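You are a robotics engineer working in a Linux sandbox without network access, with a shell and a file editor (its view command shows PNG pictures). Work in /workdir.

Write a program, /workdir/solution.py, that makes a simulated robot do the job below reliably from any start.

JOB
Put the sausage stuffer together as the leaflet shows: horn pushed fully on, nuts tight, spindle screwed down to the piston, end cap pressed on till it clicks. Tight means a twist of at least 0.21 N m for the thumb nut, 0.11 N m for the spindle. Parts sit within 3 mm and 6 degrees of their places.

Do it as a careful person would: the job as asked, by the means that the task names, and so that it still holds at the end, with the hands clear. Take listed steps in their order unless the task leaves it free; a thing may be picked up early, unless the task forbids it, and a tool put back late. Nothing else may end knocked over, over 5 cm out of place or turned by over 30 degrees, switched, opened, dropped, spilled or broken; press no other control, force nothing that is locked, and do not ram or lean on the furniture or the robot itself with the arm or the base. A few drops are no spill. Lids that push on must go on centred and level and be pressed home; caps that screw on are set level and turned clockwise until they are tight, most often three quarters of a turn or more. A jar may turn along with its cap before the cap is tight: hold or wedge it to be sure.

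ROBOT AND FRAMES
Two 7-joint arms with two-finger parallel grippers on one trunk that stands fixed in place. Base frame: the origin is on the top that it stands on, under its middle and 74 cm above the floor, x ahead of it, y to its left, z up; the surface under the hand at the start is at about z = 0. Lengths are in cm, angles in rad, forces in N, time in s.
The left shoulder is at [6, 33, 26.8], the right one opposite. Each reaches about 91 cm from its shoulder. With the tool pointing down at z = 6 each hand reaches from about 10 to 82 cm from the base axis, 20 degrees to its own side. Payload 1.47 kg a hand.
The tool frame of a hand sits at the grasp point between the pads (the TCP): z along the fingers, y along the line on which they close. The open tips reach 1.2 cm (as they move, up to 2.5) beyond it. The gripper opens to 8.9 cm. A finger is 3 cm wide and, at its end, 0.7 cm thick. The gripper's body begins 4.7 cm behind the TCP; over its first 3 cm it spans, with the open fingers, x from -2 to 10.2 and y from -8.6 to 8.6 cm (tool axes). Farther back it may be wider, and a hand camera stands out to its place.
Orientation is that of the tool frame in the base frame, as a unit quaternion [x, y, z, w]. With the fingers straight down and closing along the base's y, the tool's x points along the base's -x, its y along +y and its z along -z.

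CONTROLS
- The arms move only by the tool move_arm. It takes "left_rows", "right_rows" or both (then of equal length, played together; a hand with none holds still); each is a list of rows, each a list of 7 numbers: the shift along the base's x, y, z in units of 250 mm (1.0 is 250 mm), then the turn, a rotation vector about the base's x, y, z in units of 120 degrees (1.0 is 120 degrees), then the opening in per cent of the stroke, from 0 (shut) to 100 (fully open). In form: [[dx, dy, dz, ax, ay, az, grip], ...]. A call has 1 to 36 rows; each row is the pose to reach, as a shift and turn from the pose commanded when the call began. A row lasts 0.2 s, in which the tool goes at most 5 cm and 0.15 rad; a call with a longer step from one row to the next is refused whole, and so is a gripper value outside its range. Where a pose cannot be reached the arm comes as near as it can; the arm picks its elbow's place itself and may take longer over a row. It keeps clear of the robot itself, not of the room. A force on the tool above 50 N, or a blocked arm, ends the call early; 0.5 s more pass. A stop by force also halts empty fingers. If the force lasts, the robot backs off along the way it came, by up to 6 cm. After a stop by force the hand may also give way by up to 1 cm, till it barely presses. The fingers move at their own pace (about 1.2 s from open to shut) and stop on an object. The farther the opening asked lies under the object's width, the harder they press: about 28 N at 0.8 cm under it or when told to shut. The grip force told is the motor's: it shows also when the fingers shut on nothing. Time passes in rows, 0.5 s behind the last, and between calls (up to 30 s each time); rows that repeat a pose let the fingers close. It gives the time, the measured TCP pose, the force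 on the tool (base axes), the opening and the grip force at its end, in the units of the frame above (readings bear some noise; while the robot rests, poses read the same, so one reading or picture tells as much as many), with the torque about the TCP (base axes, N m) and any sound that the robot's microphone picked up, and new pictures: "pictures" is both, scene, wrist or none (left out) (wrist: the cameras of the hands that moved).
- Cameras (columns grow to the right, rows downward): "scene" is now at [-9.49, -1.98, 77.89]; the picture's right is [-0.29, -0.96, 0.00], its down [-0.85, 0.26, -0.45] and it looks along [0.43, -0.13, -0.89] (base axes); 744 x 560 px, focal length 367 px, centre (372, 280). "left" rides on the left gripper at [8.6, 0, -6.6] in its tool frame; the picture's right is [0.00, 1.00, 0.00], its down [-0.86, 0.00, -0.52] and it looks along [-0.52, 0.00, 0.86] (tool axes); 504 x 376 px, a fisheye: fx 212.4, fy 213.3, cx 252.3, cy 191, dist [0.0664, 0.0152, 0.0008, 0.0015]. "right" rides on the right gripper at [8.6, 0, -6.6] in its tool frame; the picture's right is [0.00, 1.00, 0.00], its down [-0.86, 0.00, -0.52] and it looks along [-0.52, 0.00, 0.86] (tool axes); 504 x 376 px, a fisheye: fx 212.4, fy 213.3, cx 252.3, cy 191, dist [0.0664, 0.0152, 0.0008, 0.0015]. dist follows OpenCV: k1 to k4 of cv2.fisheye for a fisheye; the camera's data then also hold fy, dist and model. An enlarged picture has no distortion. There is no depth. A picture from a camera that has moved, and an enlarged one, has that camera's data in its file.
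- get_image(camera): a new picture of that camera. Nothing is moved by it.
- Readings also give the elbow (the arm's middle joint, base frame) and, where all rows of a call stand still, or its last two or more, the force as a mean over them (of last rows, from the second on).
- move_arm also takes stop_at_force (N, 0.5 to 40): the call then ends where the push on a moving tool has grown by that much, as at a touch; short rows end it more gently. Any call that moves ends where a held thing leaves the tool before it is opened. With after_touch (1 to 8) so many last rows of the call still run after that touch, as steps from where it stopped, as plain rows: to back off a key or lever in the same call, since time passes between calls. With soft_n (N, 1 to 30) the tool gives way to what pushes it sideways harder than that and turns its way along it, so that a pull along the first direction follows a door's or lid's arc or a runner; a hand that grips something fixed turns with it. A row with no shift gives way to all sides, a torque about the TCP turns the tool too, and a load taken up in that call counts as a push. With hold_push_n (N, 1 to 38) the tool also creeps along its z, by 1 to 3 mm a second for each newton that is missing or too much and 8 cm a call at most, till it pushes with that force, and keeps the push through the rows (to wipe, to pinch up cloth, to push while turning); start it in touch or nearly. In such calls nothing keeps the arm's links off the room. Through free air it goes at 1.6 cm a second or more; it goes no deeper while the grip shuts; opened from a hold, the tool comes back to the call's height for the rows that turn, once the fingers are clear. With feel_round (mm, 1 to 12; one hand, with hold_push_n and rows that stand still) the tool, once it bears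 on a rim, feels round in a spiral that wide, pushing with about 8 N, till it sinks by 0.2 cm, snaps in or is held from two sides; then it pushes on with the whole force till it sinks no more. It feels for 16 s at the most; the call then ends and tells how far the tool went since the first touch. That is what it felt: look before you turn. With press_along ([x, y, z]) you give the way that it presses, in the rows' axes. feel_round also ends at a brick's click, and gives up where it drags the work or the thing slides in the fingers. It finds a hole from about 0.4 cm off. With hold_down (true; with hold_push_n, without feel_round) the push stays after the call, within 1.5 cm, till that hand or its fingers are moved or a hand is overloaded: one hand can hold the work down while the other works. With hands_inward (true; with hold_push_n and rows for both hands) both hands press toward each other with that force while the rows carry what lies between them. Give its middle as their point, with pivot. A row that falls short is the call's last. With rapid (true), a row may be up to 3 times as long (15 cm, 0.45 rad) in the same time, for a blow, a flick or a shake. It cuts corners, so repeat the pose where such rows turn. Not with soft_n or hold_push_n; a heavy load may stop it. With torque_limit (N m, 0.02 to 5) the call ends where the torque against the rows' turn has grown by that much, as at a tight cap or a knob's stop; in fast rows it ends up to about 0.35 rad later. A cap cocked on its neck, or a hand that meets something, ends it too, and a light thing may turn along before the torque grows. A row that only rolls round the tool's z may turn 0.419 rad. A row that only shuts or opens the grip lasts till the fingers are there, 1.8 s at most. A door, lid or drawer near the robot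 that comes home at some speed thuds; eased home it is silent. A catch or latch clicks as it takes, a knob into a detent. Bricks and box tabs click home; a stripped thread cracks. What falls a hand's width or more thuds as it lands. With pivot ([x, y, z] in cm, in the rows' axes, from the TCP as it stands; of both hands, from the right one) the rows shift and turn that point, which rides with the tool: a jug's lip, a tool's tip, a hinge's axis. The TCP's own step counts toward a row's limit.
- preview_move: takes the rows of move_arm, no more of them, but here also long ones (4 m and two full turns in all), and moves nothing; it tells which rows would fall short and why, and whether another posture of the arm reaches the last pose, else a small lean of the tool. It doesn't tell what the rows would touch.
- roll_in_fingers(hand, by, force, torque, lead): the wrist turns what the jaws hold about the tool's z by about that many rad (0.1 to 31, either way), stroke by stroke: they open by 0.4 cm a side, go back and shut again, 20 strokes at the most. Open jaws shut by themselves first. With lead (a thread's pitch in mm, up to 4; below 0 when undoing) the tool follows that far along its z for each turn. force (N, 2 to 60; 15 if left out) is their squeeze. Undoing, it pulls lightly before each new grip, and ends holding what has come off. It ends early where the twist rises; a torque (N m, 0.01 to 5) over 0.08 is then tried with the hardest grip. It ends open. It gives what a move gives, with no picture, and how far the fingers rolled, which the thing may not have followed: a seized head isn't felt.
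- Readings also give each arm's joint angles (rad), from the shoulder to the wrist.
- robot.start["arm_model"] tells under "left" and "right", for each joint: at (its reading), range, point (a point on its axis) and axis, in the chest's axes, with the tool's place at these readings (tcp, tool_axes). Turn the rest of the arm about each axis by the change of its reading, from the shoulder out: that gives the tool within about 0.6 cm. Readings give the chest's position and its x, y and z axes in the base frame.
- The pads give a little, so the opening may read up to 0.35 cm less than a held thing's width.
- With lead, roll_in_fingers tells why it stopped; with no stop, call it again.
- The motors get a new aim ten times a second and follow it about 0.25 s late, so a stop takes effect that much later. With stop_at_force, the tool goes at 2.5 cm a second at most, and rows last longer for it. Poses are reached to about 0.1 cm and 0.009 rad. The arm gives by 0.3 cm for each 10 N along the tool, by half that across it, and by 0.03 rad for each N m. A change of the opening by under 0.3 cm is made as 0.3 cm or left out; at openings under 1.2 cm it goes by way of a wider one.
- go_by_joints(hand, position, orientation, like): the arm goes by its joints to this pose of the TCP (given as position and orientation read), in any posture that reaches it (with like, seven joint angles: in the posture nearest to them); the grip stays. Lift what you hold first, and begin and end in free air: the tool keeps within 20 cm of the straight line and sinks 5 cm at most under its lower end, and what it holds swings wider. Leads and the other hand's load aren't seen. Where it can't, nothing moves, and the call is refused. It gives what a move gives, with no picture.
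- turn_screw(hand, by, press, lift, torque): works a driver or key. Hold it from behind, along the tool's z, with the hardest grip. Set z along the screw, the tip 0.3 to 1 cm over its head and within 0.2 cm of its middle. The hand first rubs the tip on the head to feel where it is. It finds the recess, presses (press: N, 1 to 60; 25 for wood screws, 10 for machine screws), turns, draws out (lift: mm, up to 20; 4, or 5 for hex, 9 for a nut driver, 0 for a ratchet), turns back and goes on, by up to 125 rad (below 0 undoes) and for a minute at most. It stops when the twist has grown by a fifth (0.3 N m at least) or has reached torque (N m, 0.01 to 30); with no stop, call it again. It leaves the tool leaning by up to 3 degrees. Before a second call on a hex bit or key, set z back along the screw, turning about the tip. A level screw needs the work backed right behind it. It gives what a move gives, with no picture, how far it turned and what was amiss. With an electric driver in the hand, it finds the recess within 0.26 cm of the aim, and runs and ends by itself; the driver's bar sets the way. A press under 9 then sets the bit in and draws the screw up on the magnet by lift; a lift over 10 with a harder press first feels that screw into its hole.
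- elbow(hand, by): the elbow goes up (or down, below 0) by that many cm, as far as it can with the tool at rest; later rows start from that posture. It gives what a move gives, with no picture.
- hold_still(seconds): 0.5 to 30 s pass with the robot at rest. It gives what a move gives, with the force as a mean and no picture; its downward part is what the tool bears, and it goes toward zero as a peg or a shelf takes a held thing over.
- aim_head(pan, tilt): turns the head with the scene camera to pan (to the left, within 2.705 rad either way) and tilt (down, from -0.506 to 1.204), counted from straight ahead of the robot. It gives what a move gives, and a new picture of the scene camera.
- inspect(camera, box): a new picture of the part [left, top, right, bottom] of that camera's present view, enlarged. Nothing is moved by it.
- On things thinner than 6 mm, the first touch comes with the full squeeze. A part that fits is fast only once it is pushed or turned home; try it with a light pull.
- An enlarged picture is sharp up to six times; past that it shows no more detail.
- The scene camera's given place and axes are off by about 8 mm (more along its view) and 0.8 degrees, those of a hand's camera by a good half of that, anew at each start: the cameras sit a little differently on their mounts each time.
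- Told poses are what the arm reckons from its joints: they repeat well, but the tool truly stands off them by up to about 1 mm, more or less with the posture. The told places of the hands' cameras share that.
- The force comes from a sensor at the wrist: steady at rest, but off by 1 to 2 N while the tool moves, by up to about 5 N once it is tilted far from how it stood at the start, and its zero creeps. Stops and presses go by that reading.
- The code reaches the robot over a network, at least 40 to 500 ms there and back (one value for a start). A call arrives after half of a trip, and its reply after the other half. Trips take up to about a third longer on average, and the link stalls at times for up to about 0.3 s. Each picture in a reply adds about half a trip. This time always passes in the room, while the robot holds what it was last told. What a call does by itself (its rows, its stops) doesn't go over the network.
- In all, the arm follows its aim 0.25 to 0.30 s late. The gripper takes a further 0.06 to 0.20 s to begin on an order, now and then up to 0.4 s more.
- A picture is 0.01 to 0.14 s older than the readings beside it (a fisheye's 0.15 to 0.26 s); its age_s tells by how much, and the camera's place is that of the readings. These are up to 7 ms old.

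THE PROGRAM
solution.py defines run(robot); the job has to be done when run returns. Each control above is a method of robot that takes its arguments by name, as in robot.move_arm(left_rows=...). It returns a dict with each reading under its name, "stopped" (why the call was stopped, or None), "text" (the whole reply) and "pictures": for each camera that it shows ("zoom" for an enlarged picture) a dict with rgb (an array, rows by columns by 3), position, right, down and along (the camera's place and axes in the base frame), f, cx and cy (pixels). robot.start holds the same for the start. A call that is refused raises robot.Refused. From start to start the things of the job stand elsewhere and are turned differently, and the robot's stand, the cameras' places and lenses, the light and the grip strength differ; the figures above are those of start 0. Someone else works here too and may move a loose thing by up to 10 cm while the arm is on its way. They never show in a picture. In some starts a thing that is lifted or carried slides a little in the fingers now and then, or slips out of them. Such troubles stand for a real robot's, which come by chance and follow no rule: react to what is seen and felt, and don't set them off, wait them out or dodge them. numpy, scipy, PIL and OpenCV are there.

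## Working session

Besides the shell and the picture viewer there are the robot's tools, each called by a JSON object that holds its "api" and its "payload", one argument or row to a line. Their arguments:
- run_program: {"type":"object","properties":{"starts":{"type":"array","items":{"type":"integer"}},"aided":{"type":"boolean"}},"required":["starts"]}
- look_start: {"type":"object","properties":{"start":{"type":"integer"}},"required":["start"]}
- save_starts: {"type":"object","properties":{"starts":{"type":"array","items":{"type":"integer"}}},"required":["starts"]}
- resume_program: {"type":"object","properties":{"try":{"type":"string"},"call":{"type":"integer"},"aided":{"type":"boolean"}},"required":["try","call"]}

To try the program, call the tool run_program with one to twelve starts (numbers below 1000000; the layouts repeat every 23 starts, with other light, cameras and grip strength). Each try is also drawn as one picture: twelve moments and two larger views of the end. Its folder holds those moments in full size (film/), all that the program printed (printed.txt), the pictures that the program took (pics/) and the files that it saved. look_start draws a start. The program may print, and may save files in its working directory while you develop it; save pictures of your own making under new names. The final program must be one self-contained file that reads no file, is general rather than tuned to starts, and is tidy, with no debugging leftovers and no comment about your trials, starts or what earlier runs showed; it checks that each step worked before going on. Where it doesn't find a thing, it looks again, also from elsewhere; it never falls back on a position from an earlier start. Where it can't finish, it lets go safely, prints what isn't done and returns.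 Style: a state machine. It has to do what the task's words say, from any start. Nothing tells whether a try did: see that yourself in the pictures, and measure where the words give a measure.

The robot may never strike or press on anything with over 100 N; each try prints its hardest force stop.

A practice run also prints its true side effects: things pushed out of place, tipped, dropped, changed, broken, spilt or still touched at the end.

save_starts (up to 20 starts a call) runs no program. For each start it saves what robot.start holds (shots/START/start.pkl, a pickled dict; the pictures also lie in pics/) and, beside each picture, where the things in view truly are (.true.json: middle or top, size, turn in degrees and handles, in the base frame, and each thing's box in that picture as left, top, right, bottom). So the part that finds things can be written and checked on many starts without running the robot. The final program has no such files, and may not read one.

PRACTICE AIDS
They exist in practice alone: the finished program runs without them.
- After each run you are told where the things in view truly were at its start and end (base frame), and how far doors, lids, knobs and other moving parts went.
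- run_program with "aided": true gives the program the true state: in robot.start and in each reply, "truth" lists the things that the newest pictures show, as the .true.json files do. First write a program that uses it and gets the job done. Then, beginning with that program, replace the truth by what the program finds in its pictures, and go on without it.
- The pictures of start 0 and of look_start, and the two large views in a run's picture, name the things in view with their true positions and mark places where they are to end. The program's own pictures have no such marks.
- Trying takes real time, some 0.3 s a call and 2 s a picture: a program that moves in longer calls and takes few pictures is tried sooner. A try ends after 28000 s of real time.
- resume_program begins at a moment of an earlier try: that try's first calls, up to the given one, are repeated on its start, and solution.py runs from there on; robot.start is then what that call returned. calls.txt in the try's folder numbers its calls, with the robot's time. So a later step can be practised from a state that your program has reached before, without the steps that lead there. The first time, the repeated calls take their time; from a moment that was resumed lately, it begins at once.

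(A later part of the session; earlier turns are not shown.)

```bash
cd /workdir; cat src/e_arm.py src/f_scene.py
```

```text
# ---------------------------------------------------------------------- arms

class Trouble(Exception):
    """A step did not go as planned."""


SWIVELS = vec(0.0, -0.35, 0.35, -0.7, 0.7, -1.1, 1.1)
PARKS = (-0.9, 2.0), (-0.4, 1.0), (-0.1, 0.7)       # lean of the upper arm, bend of the elbow
BENDS = vec([1, 0, 0, 0, 0, 0, 0], [0, 0.6, 0, 0, 0, -0.6, 0], [0, 0, 0, 0.6, 0, -0.6, 0], [-0.7, 0, 0.7, 0, 0, 0, 0],
            [0, 0, 0, 0, 0, 0, 1])      # changes of posture that keep the hand about upright
MAST = [drum(4.2, 0, 62), drum(6.0, 0, 2), box((-16, 2), (-8, 8), (62, 90))]
CRUISE = 13.0
TABLE_TOP = box((-150, 150), (-150, 150), (-10, 0))
UNDER_CRUISE = box((-150, 150), (-150, 150), (-10, CRUISE - 2.5))
LEAST_SAFETY = 0.5
FINEST = 38.0       # pixels to the centimetre; finer pictures show knurls and bevels that the outlines leave out


class Arm:
    """Readings, clearance and motion of one arm. A safety is a clearance in units of the one that is wanted."""

    def __init__(self, cell, name):
        start = cell.robot.start
        self.cell, self.name = cell, name
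        self.chain = Chain(start["arm_model"][name], np.array(start["chest position"]), 1 if name == "right" else -1)
        self.read(start)
        self.grip = self.opening
        self.load = np.zeros((0, 4))
        self.lens = start["pictures"][name]
        self.eye = self.tool.inverse() @ Picture(self.lens).told
        self.mount = np.zeros(6)

    def read(self, reply):
        def get(key):
            return np.array(reply[f"{self.name}_{key}"])
        self.tool = Pose(get("position"), Rotation.from_quat(get("orientation")).as_matrix())
        self.q, self.force = get("joint angles"), get("ft_force")
        self.opening, self.squeeze = float(get("opening")), float(get("grip_force"))

    @property
    def other(self):
        return self.cell.arms["left" if self.name == "right" else "right"]

    @property
    def camera(self):
        return (self.tool @ self.eye).nudged(self.mount)

    def in_tool(self):
        return np.concatenate([gripper_balls(self.opening), self.load])

    def body(self, q=None):
        return joined(self.chain.balls(self.q[None] if q is None else q, self.in_tool()))

    def swept(self, postures, opening):
        """The room that the arm takes in all of these postures."""
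        centres, radii = joined(self.chain.balls(postures, gripper_balls(opening)))
        return centres.reshape(1, -1, 3), np.tile(radii, len(centres))

    def column(self):
        """The part of the arm that no posture moves aside."""
        centres, radii = self.body()
        return np.r_[centres[0, :5], self.chain.points[1:2]][None], np.r_[radii[:5], 5.7]

    def safety(self, q, in_tool, things, other, margin):
        """How safe each posture is; the hand wants `margin` from the things."""
        near, middle, hand = self.chain.balls(q, in_tool)
        centres, radii = joined([(near[0][:, 5:], near[1][5:]), middle, hand])
        upper_arm, forearm = (middle[0][:, :2], middle[1][:2]), (middle[0][:, -2:], middle[1][-2:])
        return np.min([
            (gap_between(hand, joined([near, upper_arm])) - 1.6) / 1.6,
            gap_between(forearm, near) / 1.0,
            (gap_between((centres, radii), other) - 1.6) / 1.6,
            (self.cell.room.distance(centres) - radii).min(1) / 2.0,
            (things.distance(hand[0]) - hand[1]).min(1) / margin,
            (self.chain.slack(q) - 0.01) / 0.08], 0)

    def rate(self, ways, opening, solids, spin=False, beside=None):
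        """For each way (a few tool poses in a row) its cost and its best postures; no way through costs inf.
        With `spin`, the hand also has to be free to roll all round at the last pose; `beside` is the room that
        the other arm takes meanwhile."""
        keys = np.array([np.r_[way[0].p, way[-1].p, way[-1].R.ravel()] for way in ways]).round(3) + 0.0
        _, first, same = np.unique(keys, axis=0, return_index=True, return_inverse=True)
        ways, same = [ways[i] for i in first], same.ravel()

        def stacked(k):
            return (np.repeat([way[k].p for way in ways], len(SWIVELS), 0),
                    np.repeat([way[k].R for way in ways], len(SWIVELS), 0))

        q, found = self.chain.postures(*stacked(0), np.tile(SWIVELS, len(ways)))
        postures = [q]
        for k in range(1, len(ways[0])):
            q, reached = self.chain.solve(q, *stacked(k), rounds=7)
            postures.append(q)
            found &= reached
        rolled = [np.c_[q[:, :6], np.full(len(q), roll)] for roll in np.linspace(-2.9, 2.9, 12)] if spin else []
        surroundings = gripper_balls(opening), Solids(solids), beside or self.other.column(), 0.8
        safety = np.where(found, 1.5, 0.0)
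        for q in postures[::-1] + rolled:
            alive = safety >= LEAST_SAFETY
            if alive.any():
                safety[alive] = np.minimum(safety[alive], self.safety(q[alive], *surroundings))
        cost = 10 * (1.5 - safety) + np.abs(postures[0][:, 2]) + 0.2 * np.abs(postures[0] - self.q).sum(1)
        cost = np.where(safety >= LEAST_SAFETY, cost, np.inf).reshape(len(ways), -1)
        best = cost.argmin(1) + np.arange(len(ways)) * len(SWIVELS)
        leaning = np.array([PI - way[-1].tilt for way in ways])
        return (cost.min(1) + 6 * leaning)[same], np.stack(postures, 1)[best][same]

    def parks(self):
        """Postures that hold the hand high over the arm's own foot."""
        return np.array([[azimuth, lean, 0, bend, 0, 2.0, self.q[6].clip(-2.8, 2.8)]
                         for azimuth in np.linspace(-2.8, 2.8, 17) for lean, bend in PARKS])

    def route(self, goal, solids):
        """A list of postures that leads to the goal, high over the table and clear of everything. Two trees of
        paths grow from the ends toward random postures, ever farther from the straight way, until they meet."""
        centres, radii = self.other.body()
        surroundings = self.in_tool(), Solids(solids + [UNDER_CRUISE]), (centres, radii + 1.5), 2.5
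        ends = np.array([self.q, goal])
        at_ends = self.safety(ends, *surroundings)

        def reach(a, b, wanted):
            way = np.linspace(a, b, 2 + int(np.abs(b - a).max() / 0.03))
            near_ends = at_ends - 0.15 + 0.7 * np.abs(way[:, None] - ends).max(2)
            blocked = np.flatnonzero(self.safety(way, *surroundings) < np.minimum(near_ends.min(1), wanted))
            return way[max(blocked[0] - 4, 0)] if len(blocked) else b

        dice, trees = np.random.default_rng(self.cell.calls), ([[ends[0]]], [[ends[1]]])
        for attempt in range(900):
            wanted, spread = np.interp(attempt, (300, 900), (1.0, 0.6)), min(attempt / 100, 0.8)
            shares = dice.uniform(-0.3, 1.3, 3).clip(0, 1)[[0, 1, 1, 1, 1, 1, 2]]
            target = ends[0] + shares * (ends[1] - ends[0]) + spread * dice.normal(size=5) @ BENDS if attempt else goal
            for tree in trees[::-1 if attempt % 2 else 1]:
                path = min(tree, key=lambda path: np.linalg.norm((path[-1] - target)[:6]))
                target = reach(path[-1], target, wanted)
                tree.append(path + [target])
            if trees[0][-1][-1] is trees[1][-1][-1]:
                path, route = trees[0][-1] + trees[1][-1][-2::-1], [0]
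                while route[-1] < len(path) - 1:
                    route.append(next((k for k in range(len(path) - 1, route[-1] + 1, -1)
                                       if reach(path[route[-1]], path[k], wanted) is path[k]), route[-1] + 1))
                return [path[k] for k in route]
        raise Trouble(f"the {self.name} arm finds no clear route")

    def follow(self, route):
        """Goes through a route by joints, in legs short enough to be taken as they are planned."""
        for a, b in zip(route, route[1:]):
            change = np.abs(b - a)
            legs = int(np.ceil(max(change[:6].max() / 0.8, change[6] / 2.4))) if change.max() > 2e-3 else 0
            for q in np.linspace(a, b, legs + 1)[1:]:
                tool = self.chain.pose(q)
                reply = self.cell.call("go_by_joints", hand=self.name, position=tool.p.tolist(), like=q.tolist(),
                                       orientation=Rotation.from_matrix(tool.R).as_quat().tolist())
                if reply["stopped"] or np.abs(self.q - q).max() > 0.5:
                    raise Trouble(f"the {self.name} arm left its route: {reply['stopped']}")

    def go(self, goal, solids):
        self.follow(self.route(goal, solids))

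    def park(self, solids, other_postures=None):
        """Parks where the arm hides little of the table, or leaves room for these postures of the other arm."""
        q = self.parks()
        ways = np.linspace(self.q, q, 9)[2:].reshape(-1, 7)
        safety = self.safety(ways, self.in_tool(), Solids(solids), self.other.column(), 2.5).reshape(-1, len(q))
        body = self.body(q)
        cost = 0.3 * np.abs(q - self.q).sum(1) + 10 * np.maximum(1.5 - safety[-1], 0) + 4 * (safety.min(0) < 1)
        if other_postures is None:
            cost += 20 * screened(self.cell.head, self.cell.spots, body).mean(1)
        else:
            needed = self.other.swept(other_postures, STROKE)
            cost += 3 * np.maximum(6 - gap_between((body[0][:, 5:], body[1][5:]), needed), 0)
        for index in np.argsort(cost)[:3]:
            try:
                route = self.route(q[index], solids)
            except Trouble:
                continue
            if np.abs(q[index] - self.q).max() > 0.1:
                self.follow(route)
            return
        raise Trouble(f"the {self.name} arm cannot get out of the way")

    def rows(self, tool, step=3.0, rest=0):
        """The move_arm rows that lead straight to a pose, `step` cm a row, and stay there for `rest` rows."""
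        shift, spin = tool.p - self.tool.p, turn_of(tool.R @ self.tool.R.T)
        count = min(int(np.ceil(max(1, np.linalg.norm(shift) / step, np.linalg.norm(spin) / 0.12))), 36 - rest)
        grip = float(np.clip(100 * self.grip / STROKE, 0, 100))
        return [[*(share * shift / 25).tolist(), *(share * spin / (2 * PI / 3)).tolist(), grip]
                for share in np.minimum(np.arange(1, count + rest + 1) / count, 1)]

    def move(self, tool, step=3.0, rest=0, **options):
        return self.cell.call("move_arm", **{f"{self.name}_rows": self.rows(tool, step, rest)}, **options)

    def settle_at(self, tool, step=2.0):
        """Goes to a pose as exactly as the arm can."""
        for _ in range(3):
            stopped = self.move(tool, step, rest=1, stop_at_force=8)["stopped"]
            miss = np.abs(self.tool.p - tool.p).max()
            if stopped or miss < 0.045:
                break
        if stopped or miss > 0.2:
            raise Trouble(f"the {self.name} hand is {miss:.1f} cm off its aim: {stopped}")

    def rise(self):
        """Takes the hand, and what it holds, straight up to the cruising height."""
        height = lowest(self.tool, self.in_tool())
        if height < 30:
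            self.move(self.tool.shifted(max(CRUISE - height, 5.0) * UP), rest=1)

    def drive(self, way, force, depth, stay=False):
        """Pushes this way in small steps that give way to the sides, up to a force or a depth, and eases off again
        unless it is to stay. Gives the force reached."""
        start, unloaded, asked = self.tool.p, self.force, np.zeros(3)
        for _ in range(80):
            push = (unloaded - self.force) @ way
            aside = self.force - unloaded + push * way
            if push > force or (self.tool.p - start) @ way > depth:
                break
            step = 0.12 * way * (np.linalg.norm(aside) < 4) + 0.015 * aside
            self.move(self.tool.shifted(step), rest=1)
            asked += step
        if not stay:
            self.move(self.tool.shifted(self.tool.p - start - asked), 0.4, rest=1)
        return push

        self.grip = opening
        self.move(self.tool)

    def look(self, points):
        """An enlarged picture of the hand's camera that takes in these points."""
        pixels = lens_pixels(self.lens, self.camera.inverse() @ points)
        size = np.array(self.lens["rgb"].shape[1::-1])
        low = np.clip(pixels.min(0) - 2, 0, size - 12)
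        high = np.clip(pixels.max(0) + 2, low + 12, size)
        zoom = self.cell.zoom(self.name, low, high)
        distance = np.median(np.linalg.norm(points - self.camera.p, axis=1))
        return Picture(resized(zoom, min(1.0, FINEST * distance / zoom["f"])), self.mount)

    def screens(self):
        return placed(self.tool, gripper_screens(self.opening))


class Cell:
    """The robot with its two arms, and the table and walls around it."""

    def __init__(self, robot):
        self.robot, self.calls, self.heard = robot, 0, ""
        self.arms = {name: Arm(self, name) for name in HANDS}
        self.head = np.array(robot.start["pictures"]["scene"]["position"])
        self.table = self.room = self.counter = self.spots = self.patches = None

    def call(self, control, **arguments):
        self.calls += 1
        try:
            reply = getattr(self.robot, control)(**arguments)
        except self.robot.Refused as refusal:
            raise Trouble(f"{control} was refused: {refusal}") from refusal
        self.heard += str(reply.get("heard", ""))
        if control != "inspect":
            for arm in self.arms.values():
                arm.read(reply)
        return reply

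    def zoom(self, camera, low, high):
        return self.call("inspect", camera=camera, box=[int(v) for v in (*low, *high)])["pictures"]["zoom"]

    def rest(self):
        """Lets the arms and the pictures catch up."""
        self.call("hold_still", seconds=0.5)

    def set_table(self, table):
        """Walls stand at the table's back and right, a counter with things on it at its left."""
        depth, width = TABLE_HALF
        self.table = table
        self.room = Solids(MAST + placed(table, [box((depth, 200), (-200, 200), (0, 300)),
                                                 box((-200, 200), (-200, -width), (0, 300))]))
        self.counter = placed(table, [box((-depth, depth), (width + 3, 200), (0, 26))])
        spots = table @ level_grid(np.arange(3 - depth, depth, 3.0), np.arange(3 - width, width, 3.0)).reshape(-1, 3)
        feet = [arm.chain.foot for arm in self.arms.values()] + [vec(0, 0, 0)]
        self.spots = spots[(spots[:, 0] > -3) & np.all([np.linalg.norm(spots - foot, axis=1) > 7 for foot in feet], 0)]
        ticks = np.arange(-1.25, 1.5, 0.5)
        self.patches = self.spots[:, None] + level_grid(ticks, ticks).reshape(-1, 3) @ table.R.T

    def body(self):
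        """Spheres that fill out the robot."""
        mast = np.arange(0, 62, 3.0)[:, None] * UP
        return joined([arm.body() for arm in self.arms.values()] + [(mast[None], np.full(len(mast), 4.2))])


# --------------------------------------------------------------------- scene

FOUND = 0.48        # least product of the shares of a thing's outline and colours that a picture has to bear out


def find_table(picture):
    """The pose of the table top: the rectangle of its size that covers the most wood."""
    ahead = picture.project(level_grid(np.arange(8.0, 42), np.arange(-30.0, 30)))
    wood = np.median(tint(sample(picture.smooth, ahead)), (0, 1))
    is_wood = (np.linalg.norm(tint(picture.smooth) - wood, axis=2) < 0.15).astype(np.float32)
    grid, best = level_grid(np.arange(-100.0, 130), np.arange(-130.0, 130)), (0.4, None)
    for yaw in np.radians(np.arange(-80, 81)):
        points = Pose.flat(0, 0, 0, yaw) @ grid
        pixels = picture.project(points)
        cover = cv2.blur(sample(is_wood, pixels) * picture.inside(pixels),
                         tuple(int(2 * half) for half in TABLE_HALF[::-1]), borderType=cv2.BORDER_CONSTANT)
        if cover.max() > best[0]:
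            best = cover.max(), Pose.flat(*points.reshape(-1, 3)[cover.argmax()], yaw)
    if best[1] is None:
        raise Trouble("the table doesn't show")
    return best[1]


class Scene:
    """Where the things are, as far as that is known, and the search for those that aren't."""

    def __init__(self, cell):
        self.cell = cell
        self.poses = {}
        self.rides_on = {"horn": "rest", "spindle": "rest"}
        self.lost = {name: None for name in SHAPES if name not in self.rides_on}    # with where they were last
        self.held = None        # the name of the part that a hand has
        self.anchored = False   # whether a hand's camera has measured the base
        self.skew = None        # what corrects the head camera's told pose
        self.doubt = None       # for each of the cell's spots, how much it is worth a closer look

    def solids(self, *skip):
        return [solid for name, pose in self.poses.items() if name not in skip and name != self.held
                for solid in placed(pose, SHAPES[name].solids)]

    def carrier(self, name):
        return self.rides_on.get(name, name)

    def known_solids(self):
        return self.solids(*(name for name in self.poses if self.carrier(name) in self.lost))

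    def forget(self, name):
        name = self.carrier(name)
        if name not in self.rides_on.values():
            self.poses[name].p[2] = 0
        self.lost[name] = self.poses[name].p * vec(1, 1, 0)

    def move(self, name, pose):
        """Sets a thing's pose; what it stands on and what stands on that go along."""
        change = pose @ self.poses[name].inverse()
        for other in self.poses:
            if self.carrier(other) == self.carrier(name):
                self.poses[other] = change @ self.poses[other]

    def lift(self, name):
        self.rides_on.pop(name, None)
        self.held = name

    def mount(self, name, pose):
        self.poses[name], self.rides_on[name] = pose, "base"

    def anchor(self, base):
        """Takes the base's exact pose. The head can then be set right by it, so all else is to be measured anew."""
        self.move("base", base)
        self.anchored = True
        self.lost.update({name: None for name in SHAPES if name not in self.rides_on and name != "base"})

    def free_spots(self, name):
        """Spots on the table, near the base, with room for a part and the hand round it."""
        cell = self.cell
        spots, size = cell.spots, np.linalg.norm(SHAPES[name].bounds()[:, :2], axis=1).max()
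        room = np.minimum(Solids(self.solids(name)).distance(spots + UP), cell.room.distance(spots) - 10) - size
        edge = np.min(TABLE_HALF - np.abs(cell.table.inverse() @ spots)[:, :2], 1) - size
        reach = np.array([np.linalg.norm(spots - arm.chain.foot, axis=1) for arm in cell.arms.values()])
        awkward = np.maximum(7 - room, 0) + np.maximum(np.abs(reach - 44) - 19, 0).sum(0)
        cost = np.linalg.norm(spots - self.poses["base"].p, axis=1) + 5 * awkward
        cost[(room < 2.5) | (edge < 4)] = np.inf
        return spots[np.argsort(cost)[:12]]

    # ---- finding things in a picture

    def members(self, name):
        """A thing and those that stand on it, each with its pose in the thing's frame."""
        riders = [other for other, carrier in self.rides_on.items() if carrier == name]
        if name == "rest":
            return {name: Pose(), **{other: ON_REST[other] for other in riders}}
        return {name: Pose(), **{other: self.poses[name].inverse() @ self.poses[other] for other in riders}}

    def figure(self, name):
        members = self.members(name)
        return Group([(SHAPES[other], pose) for other, pose in members.items()]) if len(members) > 1 else SHAPES[name]

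    def floor(self, spots):
        """The spots, lifted onto the base's plate where they lie on it."""
        if "base" in self.lost:
            return spots
        on_plate = np.all(np.abs(self.poses["base"].inverse() @ spots)[:, :2] < (7.7, 9.2), 1)
        return spots + PLATE_TOP * on_plate[:, None] * UP

    def hidden(self, picture, points, screens, margin):
        """Which points the robot or the known things hide from a camera."""
        centres, radii = self.cell.body()
        far = np.linalg.norm(centres[0] - picture.camera.p, axis=1) > radii + 12
        return (~picture.inside(picture.project(points))
                | screened(picture.camera.p, points, (centres[:, far], radii[far] + margin))[0]
                | covered(picture, points, self.known_solids() + screens, margin))

    def detect(self, picture, spots, screens=(), trusted=True):
        """Looks for the lost things on these spots of a picture, the large ones first. Unless the picture is
        `trusted`, a thing doesn't count at the very place where a closer look has just missed it."""
        maps = colour_maps(picture, spots[::20])
        for names in (("leaflet", "base"), SHAPES, SHAPES):
            level = self.floor(spots)
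            level = level[~self.hidden(picture, level + 0.5 * UP, list(screens), -1.0)]
            before, sighted = len(self.lost), []
            for name in [name for name in names if name in self.lost]:
                shape, others = self.figure(name), self.known_solids() + list(screens)
                for lies in [Pose()] + FALLS.get(name, []) * (self.lost[name] is not None):
                    sighted += [(support * colour_match(picture, maps, shape, pose, others), name, pose, support)
                                for pose, support in sightings(picture, maps, shape, lies, level, others)]
            for score, name, pose, support in sorted(sighted, key=lambda sighting: -sighting[0]):
                if name not in self.lost or score < FOUND:
                    continue
                shape, others = self.figure(name), self.known_solids()
                missed = not trusted and self.lost[name] is not None and np.linalg.norm(pose.p - self.lost[name]) < 1
                if (not missed and Solids(others).distance(Solids(placed(pose, shape.solids)).centre).min() > 0.1
                        and support * colour_match(picture, maps, shape, pose, others + list(screens)) > FOUND):
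                    self.poses.update({other: pose @ own for other, own in self.members(name).items()})
                    del self.lost[name]
            if names is SHAPES and len(self.lost) in (0, before):
                break
        return maps

    # ---- the head's search

    def overview(self):
        """The head's view of the whole table, pieced together from enlarged pictures."""
        whole = self.cell.call("aim_head", pan=0.0, tilt=1.2)["pictures"]["scene"]
        picture, zoom = Picture(whole), 3
        pixels = picture.project(np.concatenate([self.cell.spots, self.cell.spots + 12 * UP]))
        low, high = np.maximum(pixels.min(0) - 10, 0), np.minimum(pixels.max(0) + 10, picture.size)
        tile = (picture.size / zoom).astype(int)
        rgb = cv2.resize(picture.rgb, None, fx=zoom, fy=zoom)
        centre = (picture.centre + 0.5) * zoom - 0.5
        for corner in product(*(np.linspace(a, max(a, b - side), int(np.ceil((b - a) / (side - 4))))
                                for a, b, side in zip(low, high, tile))):
            corner = np.minimum(corner, picture.size - tile).astype(int)
            part = Picture(self.cell.zoom("scene", corner, corner + tile))
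            scale = zoom * picture.f / part.f
            cv2.warpAffine(part.rgb, np.c_[scale * np.eye(2), centre - scale * part.centre], rgb.shape[1::-1], rgb,
                           borderMode=cv2.BORDER_TRANSPARENT)
        return Picture({**whole, "rgb": rgb, "f": zoom * whole["f"], "cx": zoom * whole["cx"], "cy": zoom * whole["cy"]})

    def clear_view(self):
        cell = self.cell
        if cell.table is None:
            whole = cell.call("aim_head", pan=0.0, tilt=1.2)["pictures"]["scene"]
            cell.head = np.array(whole["position"])
            cell.set_table(find_table(Picture(whole)))
        unknown = [] if "leaflet" in self.poses else [box((-150, 150), (-150, 150), (0, 24))]
        for arm in cell.arms.values():
            arm.park(self.solids() + cell.counter + unknown)

    def survey(self, picture):
        """Looks for the lost things in the head's picture, and notes where a hand should look for those left."""
        cell = self.cell
        if self.anchored and self.skew is None and "base" not in self.lost:
            base = self.poses["base"]
            seen = search(picture, BASE, [base @ Pose.flat(0, 0, 0, yaw) for yaw in (0, -0.02, 0.02, -0.04, 0.04)], 4.0)[0]
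            seen, support = fit(BASE, seen, [picture], (1, 1, 1, 0.015, 0.015, 0.03))
            if support > FOUND:
                self.skew = base @ seen.inverse()
        picture.camera = (self.skew or Pose()) @ picture.camera
        patches = cell.patches
        maps = self.detect(picture, patches.reshape(-1, 3), trusted=False)
        if self.lost and self.anchored:
            hidden = self.hidden(picture, patches.reshape(-1, 3), [], 1.0).reshape(len(patches), -1)
            strange = (sample(maps["wood"], picture.project(patches)) < 0.3) & ~hidden
            self.doubt = 0.03 + hidden.mean(1) + 20 * np.minimum(strange.mean(1), 0.3)
            self.doubt *= Solids(self.known_solids()).distance(cell.spots + 2.5 * UP) > 0
            self.doubt /= 1 + (np.linalg.norm(cell.spots - self.poses["base"].p, axis=1) / 35) ** 6
            for place in self.lost.values():
                if place is not None:
                    self.doubt *= 1 + 30 / (1 + (np.linalg.norm(cell.spots - place, axis=1) / 10) ** 4)

    def most_doubtful(self, radius):
        """The middle of the patch of table that is most worth a closer look."""
        spots = self.cell.spots
        nearness = 1 / (1 + (np.linalg.norm(spots[:, None] - spots, axis=2) / radius) ** 4)
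        weights = self.doubt * nearness[(nearness @ self.doubt).argmax()]
        return weights @ spots / weights.sum()
```

```bash
cd /workdir; head -c 29000 src/g_job.py
```

```text
# ----------------------------------------------------------------------- job

SEEN = 0.4          # least share of an outline that a picture has to bear out
SEATED = 0.2
TRIES = 6


class Job:
    """The state machine. Each state is a method that returns the next state, or raises Trouble."""

    def __init__(self, robot):
        self.cell = Cell(robot)
        self.scene = Scene(self.cell)
        self.todo = list(STEPS)
        self.calibrated = []
        self.arm = None
        self.grip = STEPS[0].grip
        self.grasp = None       # the tool's pose in the part's frame
        self.direct = False     # whether that grasp can put the part on
        self.held = None        # the part's pose in the tool frame while the hand has it
        self.seat = None        # where the part is to end
        self.engaged = False    # whether the part is on its partner
        self.bracing = False    # whether the other hand is on the barrel
        self.failed = []        # hands and postures in which taking the part went wrong
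        self.troubles = self.relays = 0

    def run(self, state=None):
        state = state or self.survey
        while state:
            try:
                state = state()
            except Trouble as trouble:
                print(f"{self.step.name if self.todo else 'the end'}: {trouble}")
                self.troubles += 1
                state = self.recover if self.troubles < TRIES else self.give_up

    @property
    def step(self):
        return self.todo[0]

    @property
    def back(self):
        return self.seat.R @ self.step.back

    def obstacles(self, *skip):
        return self.scene.solids(*skip) + self.cell.counter

    # ---- looking with a hand's camera

    def screens(self, *skip):
        return self.scene.solids(*skip) + self.arm.screens() + (self.arm.other.screens() if self.bracing else [])

    def see(self, shape, poses, skip, spread, radius, axes=LEVEL):
        """Looks for a shape near these poses; gives where it is and how well the picture bears that out."""
        screens, eye = self.screens(*skip), self.arm.camera.p
        points = poses[0] @ shape.outline(poses[0].inverse() @ eye)[0]
        points = points[~hidden(points, eye, screens + placed(poses[0], shape.solids))]
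        if len(points) < 6:
            return poses[0], 0.0
        margins = np.r_[0.5 * np.eye(3), (radius + 0.3) * axes]
        picture = self.arm.look((points[:, None] + np.r_[margins, -margins]).reshape(-1, 3))
        results = []
        for pose in poses:
            found, support = fit(shape, search(picture, shape, [pose], radius, screens, axes)[0], [picture], spread, screens)
            shown = len(visible_outline(picture, shape, found, screens)[0])
            results.append((found, support * min(1.0, 1.3 * shown / len(points))))
        return max(results, key=lambda result: result[1])

    def see_lying(self, radius):
        """Measures where the part lies; it is lost if it doesn't show within `radius` of where it was."""
        step = self.step
        pose = self.scene.poses[step.name]
        turns = radius * vec(0, -0.03, 0.03, -0.06, 0.06, -0.09, 0.09) if len(step.alike) < 6 else (0,)
        found, support = self.see(step.shape, [Pose(pose.p, turn(yaw * UP) @ pose.R) for yaw in turns], [step.name],
                                  (0.5, 0.5, 0, 0, 0, 0.1 * (len(turns) > 1)), radius)
        if support < SEEN + 0.1:
            self.scene.forget(step.name)
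            raise Trouble("it isn't where it was")
        self.scene.move(step.name, found)

    def see_load(self):
        """Finds how the part sits in the fingers; it may have slid or swung there."""
        arm, step = self.arm, self.step
        self.check_grip()
        pads = Pose((0, 0, finger_reach(self.grip.width) - 0.4))
        shape = Group([(step.shape, pads.inverse() @ self.held)])
        found, support = self.see(shape, [arm.tool @ pads], [step.name], (0.2, 0.1, 0.02, step.wobble, 0.03, 0.03),
                                  0.15, arm.tool.R.T[2:])
        if support < SEEN + 0.2:
            poses = [arm.tool @ pads @ Pose(R=turn(vec(roll, swing, 0)))
                     for swing in (0, -0.1, 0.1, -0.2, 0.2, -0.3, 0.3) for roll in {0, *np.round((-step.wobble, step.wobble), 1)}]
            slid = self.see(shape, poses, [step.name], (0.3, 0.1, 0.3, step.wobble, 0.1, 0.03), 1.5, arm.tool.R.T[::2])
            if slid[1] > support + 0.15:
                found, support = slid
        if support < SEEN:
            raise Trouble("it doesn't show in the fingers")
        self.hold(arm.tool.inverse() @ found @ pads.inverse() @ self.held)

    def partners(self):
        """The partners' edges round the place where the part goes on, and that place."""
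        step = self.step
        mouth = self.seat.shifted(step.entry * self.back)
        radius = 14 if step.standoff > 10 else np.abs(step.shape.bounds()).max(0)[:2].min() + 6
        return Group([(SHAPES[name], mouth.inverse() @ self.scene.poses[name]) for name in step.partners], radius), mouth

    def see_seat(self, radius=0.5):
        """Measures the partners anew; tells whether they show."""
        shape, mouth = self.partners()
        found, support = self.see(shape, [mouth], self.step.partners, (0.3, 0.3, 0.02, 0, 0, 0.02), radius)
        if support >= SEEN:
            change = found @ mouth.inverse()
            self.seat = change @ self.seat
            for name in self.step.partners:
                self.scene.poses[name] = change @ self.scene.poses[name]
        return support >= SEEN

    def see_on_seat(self, short, radius):
        """How far short of its seat the part shows, looked for within `radius` of `short`; None if it doesn't show."""
        step = self.step
        spread = np.r_[np.maximum(0.5 * np.abs(step.back), 0.05 + step.play), 0, step.hangs.tilt / 3, step.play / 5]
        poses = [self.seat.shifted(short * self.back) @ Pose.flat(0, 0, 0, yaw) @ step.hangs
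                 for yaw in {0, step.play / 7, -step.play / 7}]
        found, support = self.see(step.shape, poses, [step.name], spread, radius, UP[None] if step.back[2] else LEVEL)
        if support < SEEN:
            return None
        self.scene.poses[step.name] = found
        return (found.p - (self.seat @ step.hangs).p) @ self.back

    def viewpoint(self):
        """The tool's pose near the seat in which the held part hides the least of its partners."""
        step, (shape, mouth) = self.step, self.partners()

        def shown(tool):
            eye = (tool @ self.arm.eye).nudged(self.arm.mount).p
            screens = (self.scene.solids(step.name) + placed(tool, gripper_screens(step.grip.width))
                       + placed(tool @ self.held, step.shape.solids))
            return np.sum(~hidden(mouth @ shape.outline(mouth.inverse() @ eye)[0], eye, screens))

        return max((self.aim(short, step.aside) for short in np.linspace(step.standoff, step.entry + 1, 6)), key=shown)

    # ---- the hand and its load

    def hold(self, held):
        step = self.step
        self.held = held
        low, high = step.shape.bounds()[[0, -1]]
        lattice = np.array(list(product(*np.linspace(low, high, 3).T)))
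        self.arm.load = np.c_[held @ lattice, np.full(len(lattice), 0.3)]
        self.scene.poses[step.name] = self.arm.tool @ held

    def holds(self):
        return abs(self.arm.opening - self.grip.width) < 0.45 and self.arm.squeeze > 5

    def check_grip(self):
        if not self.holds():
            raise Trouble(f"the fingers don't hold it (they are {self.arm.opening:.1f} cm apart)")

    def let_go(self):
        self.held, self.arm.load = None, np.zeros((0, 4))
        self.arm.set_grip(self.grip.loose)

    def unbrace(self):
        if self.bracing:
            helper = self.arm.other
            helper.move(helper.tool.shifted(1.5 * UP))
            helper.move(helper.tool @ Pose((0, 0, -7)), rest=1)
            self.bracing = False

    def aim(self, short, aside=0.0):
        """The tool's pose that has the held part this far short of its seat."""
        return self.seat.shifted(short * self.back) @ Pose((0, aside, 0)) @ self.held.inverse()

    def short(self):
        return ((self.arm.tool @ self.held).p - self.seat.p) @ self.back

    # ---- planning

    def rate_taking(self, arm, grip, tools):
        """For each tool pose the cost of taking the part there, and its postures."""
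        obstacles = self.obstacles(self.step.name)
        cost, postures = arm.rate([[tool.shifted(CRUISE * UP), tool.shifted(1.2 * UP)] for tool in tools],
                                  grip.gape, obstacles)
        balls = np.r_[gripper_balls(grip.gape), gripper_balls(grip.width)]
        gaps = Solids(obstacles + [TABLE_TOP]).distance(np.array([tool @ balls[:, :3] for tool in tools])) - balls[:, 3]
        return np.where(gaps.min(1) > 0.05, cost + grip.penalty, np.inf), postures

    def rate_putting(self, arm, grasps):
        """For each grasp the cost of the best way round to put the part on, its postures and that seat."""
        step = self.step
        seats = [self.scene.poses[step.partners[0]] @ Pose(step.seat) @ alike for alike in step.alike]
        back = seats[0].R @ step.back
        lift = max(CRUISE - seats[0].p[2] - step.standoff * back[2] - step.shape.bounds()[0, 2], 0)
        stages = (step.aside, step.standoff * back + lift * UP), (step.aside, step.standoff * back), (0, 1.2 * UP)
        cost, postures = arm.rate([[(seat @ Pose((0, aside, 0)) @ grasp).shifted(shift) for aside, shift in stages]
                                   for grasp in grasps for seat in seats],
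                                  step.grip.loose, self.obstacles(step.name), spin=step.pitch > 0)
        best = cost.reshape(len(grasps), -1).argmin(1)
        rows = np.arange(len(grasps)) * len(seats) + best
        return cost[rows], postures[rows], [seats[i] for i in best]

    def rate_bracing(self, arm, postures):
        """The other hand's cheapest way to hold the barrel while `arm` is in these postures."""
        step = self.step
        tools = [self.scene.poses["barrel"] @ brace for brace in BRACES]
        cost, holds = arm.other.rate([[tool @ Pose((0, 0, -back)) for back in (8, 4, 0)] for tool in tools],
                                     0, self.obstacles("barrel", step.name),
                                     beside=arm.swept(postures, step.grip.loose))
        return cost.min(), holds[cost.argmin()], tools[cost.argmin()]

    def rate_mounting(self, arm, grasps):
        """For each grasp the cost of putting the part on, the other hand's help included, and its postures."""
        cost, postures, _ = self.rate_putting(arm, grasps)
        if self.step.braced:
            for i in np.flatnonzero(np.isfinite(cost)):
                cost[i] += max(self.rate_bracing(arm, postures[i])[0] - 2, 0)
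        return cost, postures

    def rate_lying(self, poses):
        """For each of these poses on the table, the cost of taking the part from there to its seat."""
        grip, best = self.step.grip, np.full(len(poses), 40.0)
        grasps = grip.grasps(self.step.leans)
        for arm in self.cell.arms.values():
            cost = self.rate_mounting(arm, grasps)[0]
            for i in np.argsort(cost)[:min(3, np.isfinite(cost).sum())]:
                best = np.minimum(best, cost[i] + self.rate_taking(arm, grip, [pose @ grasps[i] for pose in poses])[0])
        return best

    def choose(self, direct):
        """The cheapest way to take the part: its cost, hand, grip, grasp and postures; `direct`: it also puts it on."""
        step, best = self.step, (np.inf,)
        for arm, grip in product(self.cell.arms.values(), (step.grip,) + (() if direct else step.spare)):
            plain = grip.grasps(step.leans if direct else grip.leans)
            grasps = [alike @ grasp for grasp, alike in product(plain, step.alike)]
            cost, postures = self.rate_taking(arm, grip, [self.scene.poses[step.name] @ grasp for grasp in grasps])
            if direct and np.isfinite(cost.min()):
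                more, then = (np.repeat(rated, len(step.alike), 0) for rated in self.rate_mounting(arm, plain))
                cost, postures = cost + more, np.concatenate([postures, then], 1)
            for name, posture in self.failed:
                cost += (name == arm.name) * (1 + 4 * (np.abs(postures[:, 0] - posture).max(1) < 0.4))
            if cost.min() < best[0]:
                best = cost.min(), arm, grip, grasps[cost.argmin()], postures[cost.argmin()]
        return best

    def travel(self, postures, *skip):
        """Parks the other arm clear of these postures and goes to the first of them."""
        self.arm.other.park(self.obstacles(*skip), postures)
        self.arm.go(postures[0], self.obstacles(*skip))

    # ---- states

    def survey(self):
        self.scene.find(self.held and self.step.name)
        return self.calibrate if len(self.calibrated) < 2 else self.carry if self.held else self.approach

    def calibrate(self):
        """Finds how a hand's camera sits on its mount, from four views of the base with only the wrist rolled."""
        arm = self.arm = next(arm for arm in self.cell.arms.values() if arm.name not in self.calibrated)
        base = self.scene.poses["base"]
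        spots = [base @ vec(x, y, 22) for x, y in ((0, 4.5), (0, 0), (4, 4.5), (-4, 4.5), (0, 9), (0, -5))]
        tools = [tool_down(spot, yaw) for spot in spots for yaw in (0, PI)]
        cost, postures = arm.rate([[tool] for tool in tools], STROKE, self.obstacles(), spin=True)
        if not np.isfinite(cost.min()):
            raise Trouble(f"the {arm.name} hand can't get over the base")
        postures = np.repeat(postures[np.argmin(cost + 0.3 * np.arange(len(cost)))], 4, 0)
        postures[:, 6] = np.linspace(2.3, -2.3, 4) * (1 if arm.q[6] > 0 else -1)
        self.travel(postures)
        pictures, places, turns = [], [], (0, -0.04, 0.04, -0.08, 0.08)
        for posture in postures:
            arm.follow([arm.q, posture])
            self.cell.rest()
            found, support = self.see(BASE, [base @ Pose.flat(0, 0, 0, yaw) for yaw in turns], ["base"],
                                      (1, 1, 0.5, 0.01, 0.01, 0.05), 3.5)
            if support < SEEN:
                self.scene.forget("base")
                raise Trouble("the base isn't where it was")
            base, turns = Pose.flat(*base.p, found.yaw), (0,)
            places.append(found.p)
            pictures.append(arm.look(found @ BASE.outline(50 * UP)[0]))
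        shifts = np.concatenate([np.c_[LEVEL.T, -picture.told.R] for picture in pictures])
        rough = np.linalg.lstsq(shifts, np.concatenate(places), rcond=None)[0]
        base, mount = Pose.flat(*rough[:2], 0, base.yaw), np.r_[rough[2:], 0, 0, 0]

        def unpack(x):
            return base.nudged(x[:6]), [picture.told.nudged(mount + x[6:]) for picture in pictures]

        x, support = adjust(BASE, pictures, unpack, (1, 1, 0, 0.003, 0.003, 0.05, 0.7, 0.7, 0.7, 0.007, 0.007, 0.007),
                            (12, 8, 5, 3, 2.5, 2.5), self.scene.solids("base"))
        if support < SEEN + 0.15:
            raise Trouble(f"the {arm.name} camera's views of the base don't agree")
        arm.mount, self.troubles = mount + x[6:], 0
        base = unpack(x)[0]
        self.scene.anchor(Pose.flat(*base.p[:2], 0, base.yaw))
        self.calibrated.append(arm.name)
        return self.calibrate if len(self.calibrated) < 2 else self.approach

    def approach(self):
        """Chooses hand and grasp, goes over the part and measures where it lies."""
        step = self.step
        if self.scene.missing():
            return self.survey
        choice = direct = self.choose(direct=True)
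        if step.lies and direct[0] > (np.finfo(float).max if self.relays else 12):
            other = self.choose(direct=False)
            choice = other if other[0] + 9 < direct[0] else direct
        if not np.isfinite(choice[0]):
            raise Trouble("neither hand can take it")
        self.direct = choice is direct
        _, self.arm, self.grip, self.grasp, postures = choice
        self.failed.append((self.arm.name, postures[0]))
        self.arm.set_grip(self.grip.gape)
        self.travel(postures)
        self.cell.rest()
        self.see_lying(1.6)
        if not np.isfinite(self.rate_taking(self.arm, self.grip, [self.scene.poses[step.name] @ self.grasp])[0][0]):
            raise Trouble("it lies too badly for this grasp")
        return self.take

    def take(self):
        arm, step = self.arm, self.step
        arm.move(self.scene.poses[step.name] @ self.grasp @ Pose((0, 0, -3.5)), rest=2, stop_at_force=8)
        self.see_lying(0.5)
        self.grip_at(self.scene.poses[step.name] @ self.grasp)
        self.failed.pop()
        self.scene.lift(step.name)
        arm.move(arm.tool.shifted(CRUISE * UP), 2.0)
        self.check_grip()
        return self.carry

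    def grip_at(self, tool):
        arm, step = self.arm, self.step
        reply = arm.move(tool, 1.0, rest=1, stop_at_force=8)
        if np.linalg.norm(arm.tool.p - tool.p) > 0.3:
            raise Trouble(f"the hand doesn't get down to it: {reply['stopped']}")
        arm.set_grip(self.grip.shut)
        self.check_grip()
        held = arm.tool.inverse() @ self.scene.poses[step.name]
        self.hold(held.shifted(-(held @ self.grasp.p) * vec(0, 1, 0)))

    def set_down(self):
        """Lays the part on a free spot, from where it can be taken in a better way."""
        self.relays += 1
        if self.relays > 3:
            raise Trouble("no grasp brings it to its seat")
        self.lay_down()
        return self.approach

    def lay_down(self):
        arm, step = self.arm, self.step
        goals = [Pose(spot) @ spin @ (step.lies or Pose()) for spot in self.scene.free_spots(step.name) for spin in spins(8)]
        alike = min(step.alike, key=lambda alike: PI - (alike @ self.held.inverse()).tilt)
        cost, postures = arm.rate([[(goal @ alike @ self.held.inverse()).shifted(up * UP) for up in (CRUISE, 1.2)]
                                   for goal in goals], self.grip.loose, self.obstacles(step.name))
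        if not np.isfinite(cost.min()):
            raise Trouble("there is no free spot for it")
        cost += self.rate_lying(goals) + 0.02 * np.arange(len(goals))
        goal = goals[cost.argmin()]
        self.travel(postures[cost.argmin()], step.name)
        self.cell.rest()
        self.see_load()
        tool = goal @ alike @ self.held.inverse()
        arm.move(tool.shifted(1.5 * UP))
        arm.move(tool.shifted(-0.5 * UP), 0.2, stop_at_force=3)
        self.let_go()
        self.scene.poses[step.name] = goal
        arm.rise()

    def carry(self):
        arm, step = self.arm, self.step
        if not self.direct:
            return self.set_down
        cost, postures, seats = self.rate_putting(arm, [self.held.inverse()])
        if not np.isfinite(cost[0] + (self.rate_bracing(arm, postures[0])[0] if step.braced else 0)):
            if step.lies:
                return self.set_down
            raise Trouble("the hand can't bring it to its seat")
        self.seat = seats[0]
        self.travel(postures[0], step.name)
        return self.brace if step.braced else self.align

    def brace(self):
        """The other hand holds the barrel down: its closed fingers push from the rim toward the middle of the foot."""
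        helper = self.arm.other
        _, postures, tool = self.rate_bracing(self.arm, self.rate_putting(self.arm, [self.held.inverse()])[1][0])
        helper.set_grip(0)
        helper.go(postures[0], self.obstacles(self.step.name))
        self.bracing = True
        helper.move(tool.shifted(0.6 * UP), 1.0, rest=1, stop_at_force=8)
        to_foot = unit(self.scene.poses["barrel"].p - tool @ vec(0, 0, finger_reach(0)))
        if helper.drive(to_foot, 22, 1.6, stay=True) < 22:
            raise Trouble("the other hand doesn't bear on the barrel's rim")
        return self.align

    def align(self):
        """Looks at the part and at its seat from close by, and brings the part just short of its partner."""
        arm, step = self.arm, self.step
        arm.move(self.aim(step.standoff, step.aside), 2.0)
        arm.move(self.viewpoint(), 2.0, rest=2)
        self.see_load()
        if not self.see_seat():
            self.scene.forget("base")
            raise Trouble(f"the {step.partners[0]} isn't where it was")
        arm.move(self.aim(step.entry + 1.0), 2.0, stop_at_force=8)
        self.engaged, self.cell.heard = True, ""
        arm.settle_at(self.aim(step.entry + 0.4))
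        self.check_grip()
        return self.insert

    def insert(self):
        """Slides or pushes the part on, to its seat or to the start of its thread."""
        arm, step = self.arm, self.step
        if not step.braced:
            depth = self.short() - step.travel + 0.3 + 0.03 * step.push
            arm.move(arm.tool.shifted(-depth * self.back), 0.25, rest=1, stop_at_force=step.push, soft_n=1.5)
            self.check_grip()
        if self.short() > step.travel + SEATED / 2:
            arm.drive(-self.back, step.push, self.short() - step.travel + 0.8)
        if self.short() > step.entry - 0.3 and not step.braced:
            arm.move(arm.tool, rest=5, hold_push_n=8, press_along=(-self.back).tolist(), feel_round=3)
        self.cell.rest()
        self.see_load()
        if self.short() > step.travel + SEATED + (0 if step.braced else SEATED + step.play):
            raise Trouble(f"it sticks {self.short() - step.travel:.1f} cm short")
        return self.screw if step.pitch else self.click if step.click else self.release

    def screw(self):
        arm, step = self.arm, self.step
        axis = arm.tool @ (self.held @ step.grip.tips * vec(1, 0, 1)) if self.held else self.seat.p
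        short = (self.scene.poses[step.name].p - self.seat.p) @ self.back
        self.let_go()
        for _ in range(6):
            height = self.seat.p[2] + short + step.grip.tips[2] + finger_reach(step.grip.width)
            arm.settle_at(tool_down((*axis[:2], height), tool_yaw(arm.tool)))
            before = arm.tool.p[2]
            reply = self.cell.call("roll_in_fingers", hand=arm.name, lead=10 * step.pitch, torque=step.torque,
                                   by=min(31.0, 2 * PI * (max(short, 0) + 0.15) / step.pitch))
            arm.grip = arm.opening
            self.cell.rest()
            short = self.see_on_seat(short + arm.tool.p[2] - before, 1.0)
            if short is None:
                raise Trouble("it doesn't show on its thread")
            if "torque" in (reply["stopped"] or ""):
                if short < SEATED:
                    return self.release
                self.cell.call("roll_in_fingers", hand=arm.name, lead=-10 * step.pitch, by=-PI)
                arm.grip = arm.opening
                raise Trouble(f"it binds on its thread, {short:.1f} cm short")
        raise Trouble(f"it doesn't come tight, {short:.1f} cm short")

    def click(self):
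        """Presses the cap home with the closed fingers; it would slide between them."""
        arm, step = self.arm, self.step
        top = self.scene.poses[step.name].p[2] + CAP_TOP
        over = tool_down((*self.seat.p[:2], top + 0.3 + finger_reach(0)), tool_yaw(arm.tool))
        self.let_go()
        arm.move(over.shifted(UP))
        arm.set_grip(0)
        arm.settle_at(over)
        arm.drive(-UP, step.click, 1.0)
        arm.move(over.shifted(UP))
        if "snap" not in self.cell.heard and "click" not in self.cell.heard:
            raise Trouble("it doesn't click")
        return self.release

    def release(self):
        """Lets go, draws back and checks that the part sits where it should."""
        step = self.step
        self.let_go()
        self.arm.rise()
        short = self.see_on_seat(0.0, 1.2)
        if short is None or short > SEATED + step.play:
            raise Trouble("it doesn't sit on its seat")
        self.unbrace()
        self.scene.mount(step.name, self.seat @ step.hangs)
        if step.name == "spindle":
            self.turn_spindle_frame()
        self.todo.pop(0)
        self.troubles, self.relays, self.engaged, self.failed, self.seat = 0, 0, False, [], None
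        return self.approach if self.todo else self.finish

    def turn_spindle_frame(self):
        """Lays the spindle's x through the corner of its hexagon that points most nearly along the base's x."""
        place, yaw = self.scene.poses["spindle"].p, self.scene.poses["base"].yaw
        poses = [Pose.flat(*place, yaw + k * PI / 30) for k in (0, -1, 1, -2, 2, -3, 3, -4, 4, 5)]
        found, support = self.see(HEX, poses, ["spindle"], (0.05, 0.05, 0, 0, 0, 0.1), 0.12)
        self.scene.poses["spindle"] = Pose.flat(*place, found.yaw if support > SEEN else yaw)

    def recover(self):
        """Draws back from whatever went wrong, and goes on from where the part now is."""
        if self.arm is None:
            return self.survey
        if self.held and self.holds():
            self.withdraw()
            return self.survey if self.scene.missing() else self.carry
        if self.held and not self.engaged:
            self.scene.forget(self.step.name)
        self.let_go()
        self.arm.rise()
        if self.engaged:
            return self.regrip
        self.unbrace()
        return self.survey if len(self.calibrated) < 2 else self.approach

    def withdraw(self):
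        """Takes the held part off its partner, the way it went on, and up."""
        arm, step = self.arm, self.step
        if self.engaged and step.braced:
            arm.drive(self.back, step.push, step.entry + 0.5 - self.short())
            self.cell.rest()
            self.see_load()
            if self.short() < step.entry:
                self.let_go()
                raise Trouble("it doesn't come off again")
        if self.engaged:
            arm.move(arm.tool.shifted((step.entry + 3 - self.short()) * self.back), 0.3, soft_n=1.5)
        self.engaged = False
        self.unbrace()
        arm.rise()

    def regrip(self):
        """Takes hold again of a part that was let go on its partner but isn't home."""
        arm, step = self.arm, self.step
        short = self.see_on_seat(step.entry / 2, step.entry / 2 + 0.5)
        if short is None:
            self.engaged = False
            self.scene.forget(step.name)
            raise Trouble(f"it isn't on the {step.partners[0]}")
        if step.pitch and short < step.travel + SEATED:
            return self.screw
        tool = min((self.seat.shifted(short * self.back) @ alike @ self.grasp for alike in step.alike),
                   key=lambda tool: np.linalg.norm(turn_of(tool.R @ arm.tool.R.T)))
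        self.seat = (tool @ self.grasp.inverse()).shifted(-short * self.back)
        self.scene.poses[step.name] = tool @ self.grasp.inverse()
        arm.move(tool.shifted(3 * UP))
        self.grip_at(tool)
        return self.insert

    def give_up(self):
        """Lays down what the hand holds, or leaves it on its partner, and draws the hands back."""
        for action in (self.unload, self.let_go, self.arm.rise, self.unbrace) if self.arm else ():
            try:
                action()
            except Trouble as trouble:
                print(trouble)
        return self.finish

    def unload(self):
        if self.held and self.holds() and not self.engaged:
            try:
                self.withdraw()
                self.lay_down()
            except Trouble:
                self.arm.move(self.arm.tool.shifted(-lowest(self.arm.tool, self.arm.in_tool()) * UP), 1.0, stop_at_force=3)

    def finish(self):
        try:
            if self.arm:
                self.arm.park(self.obstacles())
        except Trouble as trouble:
            print(trouble)
        print("Not done: " + ", ".join(step.name for step in self.todo) if self.todo else "The stuffer is put together.")
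        return None


def run(robot):
    Job(robot).run()
```

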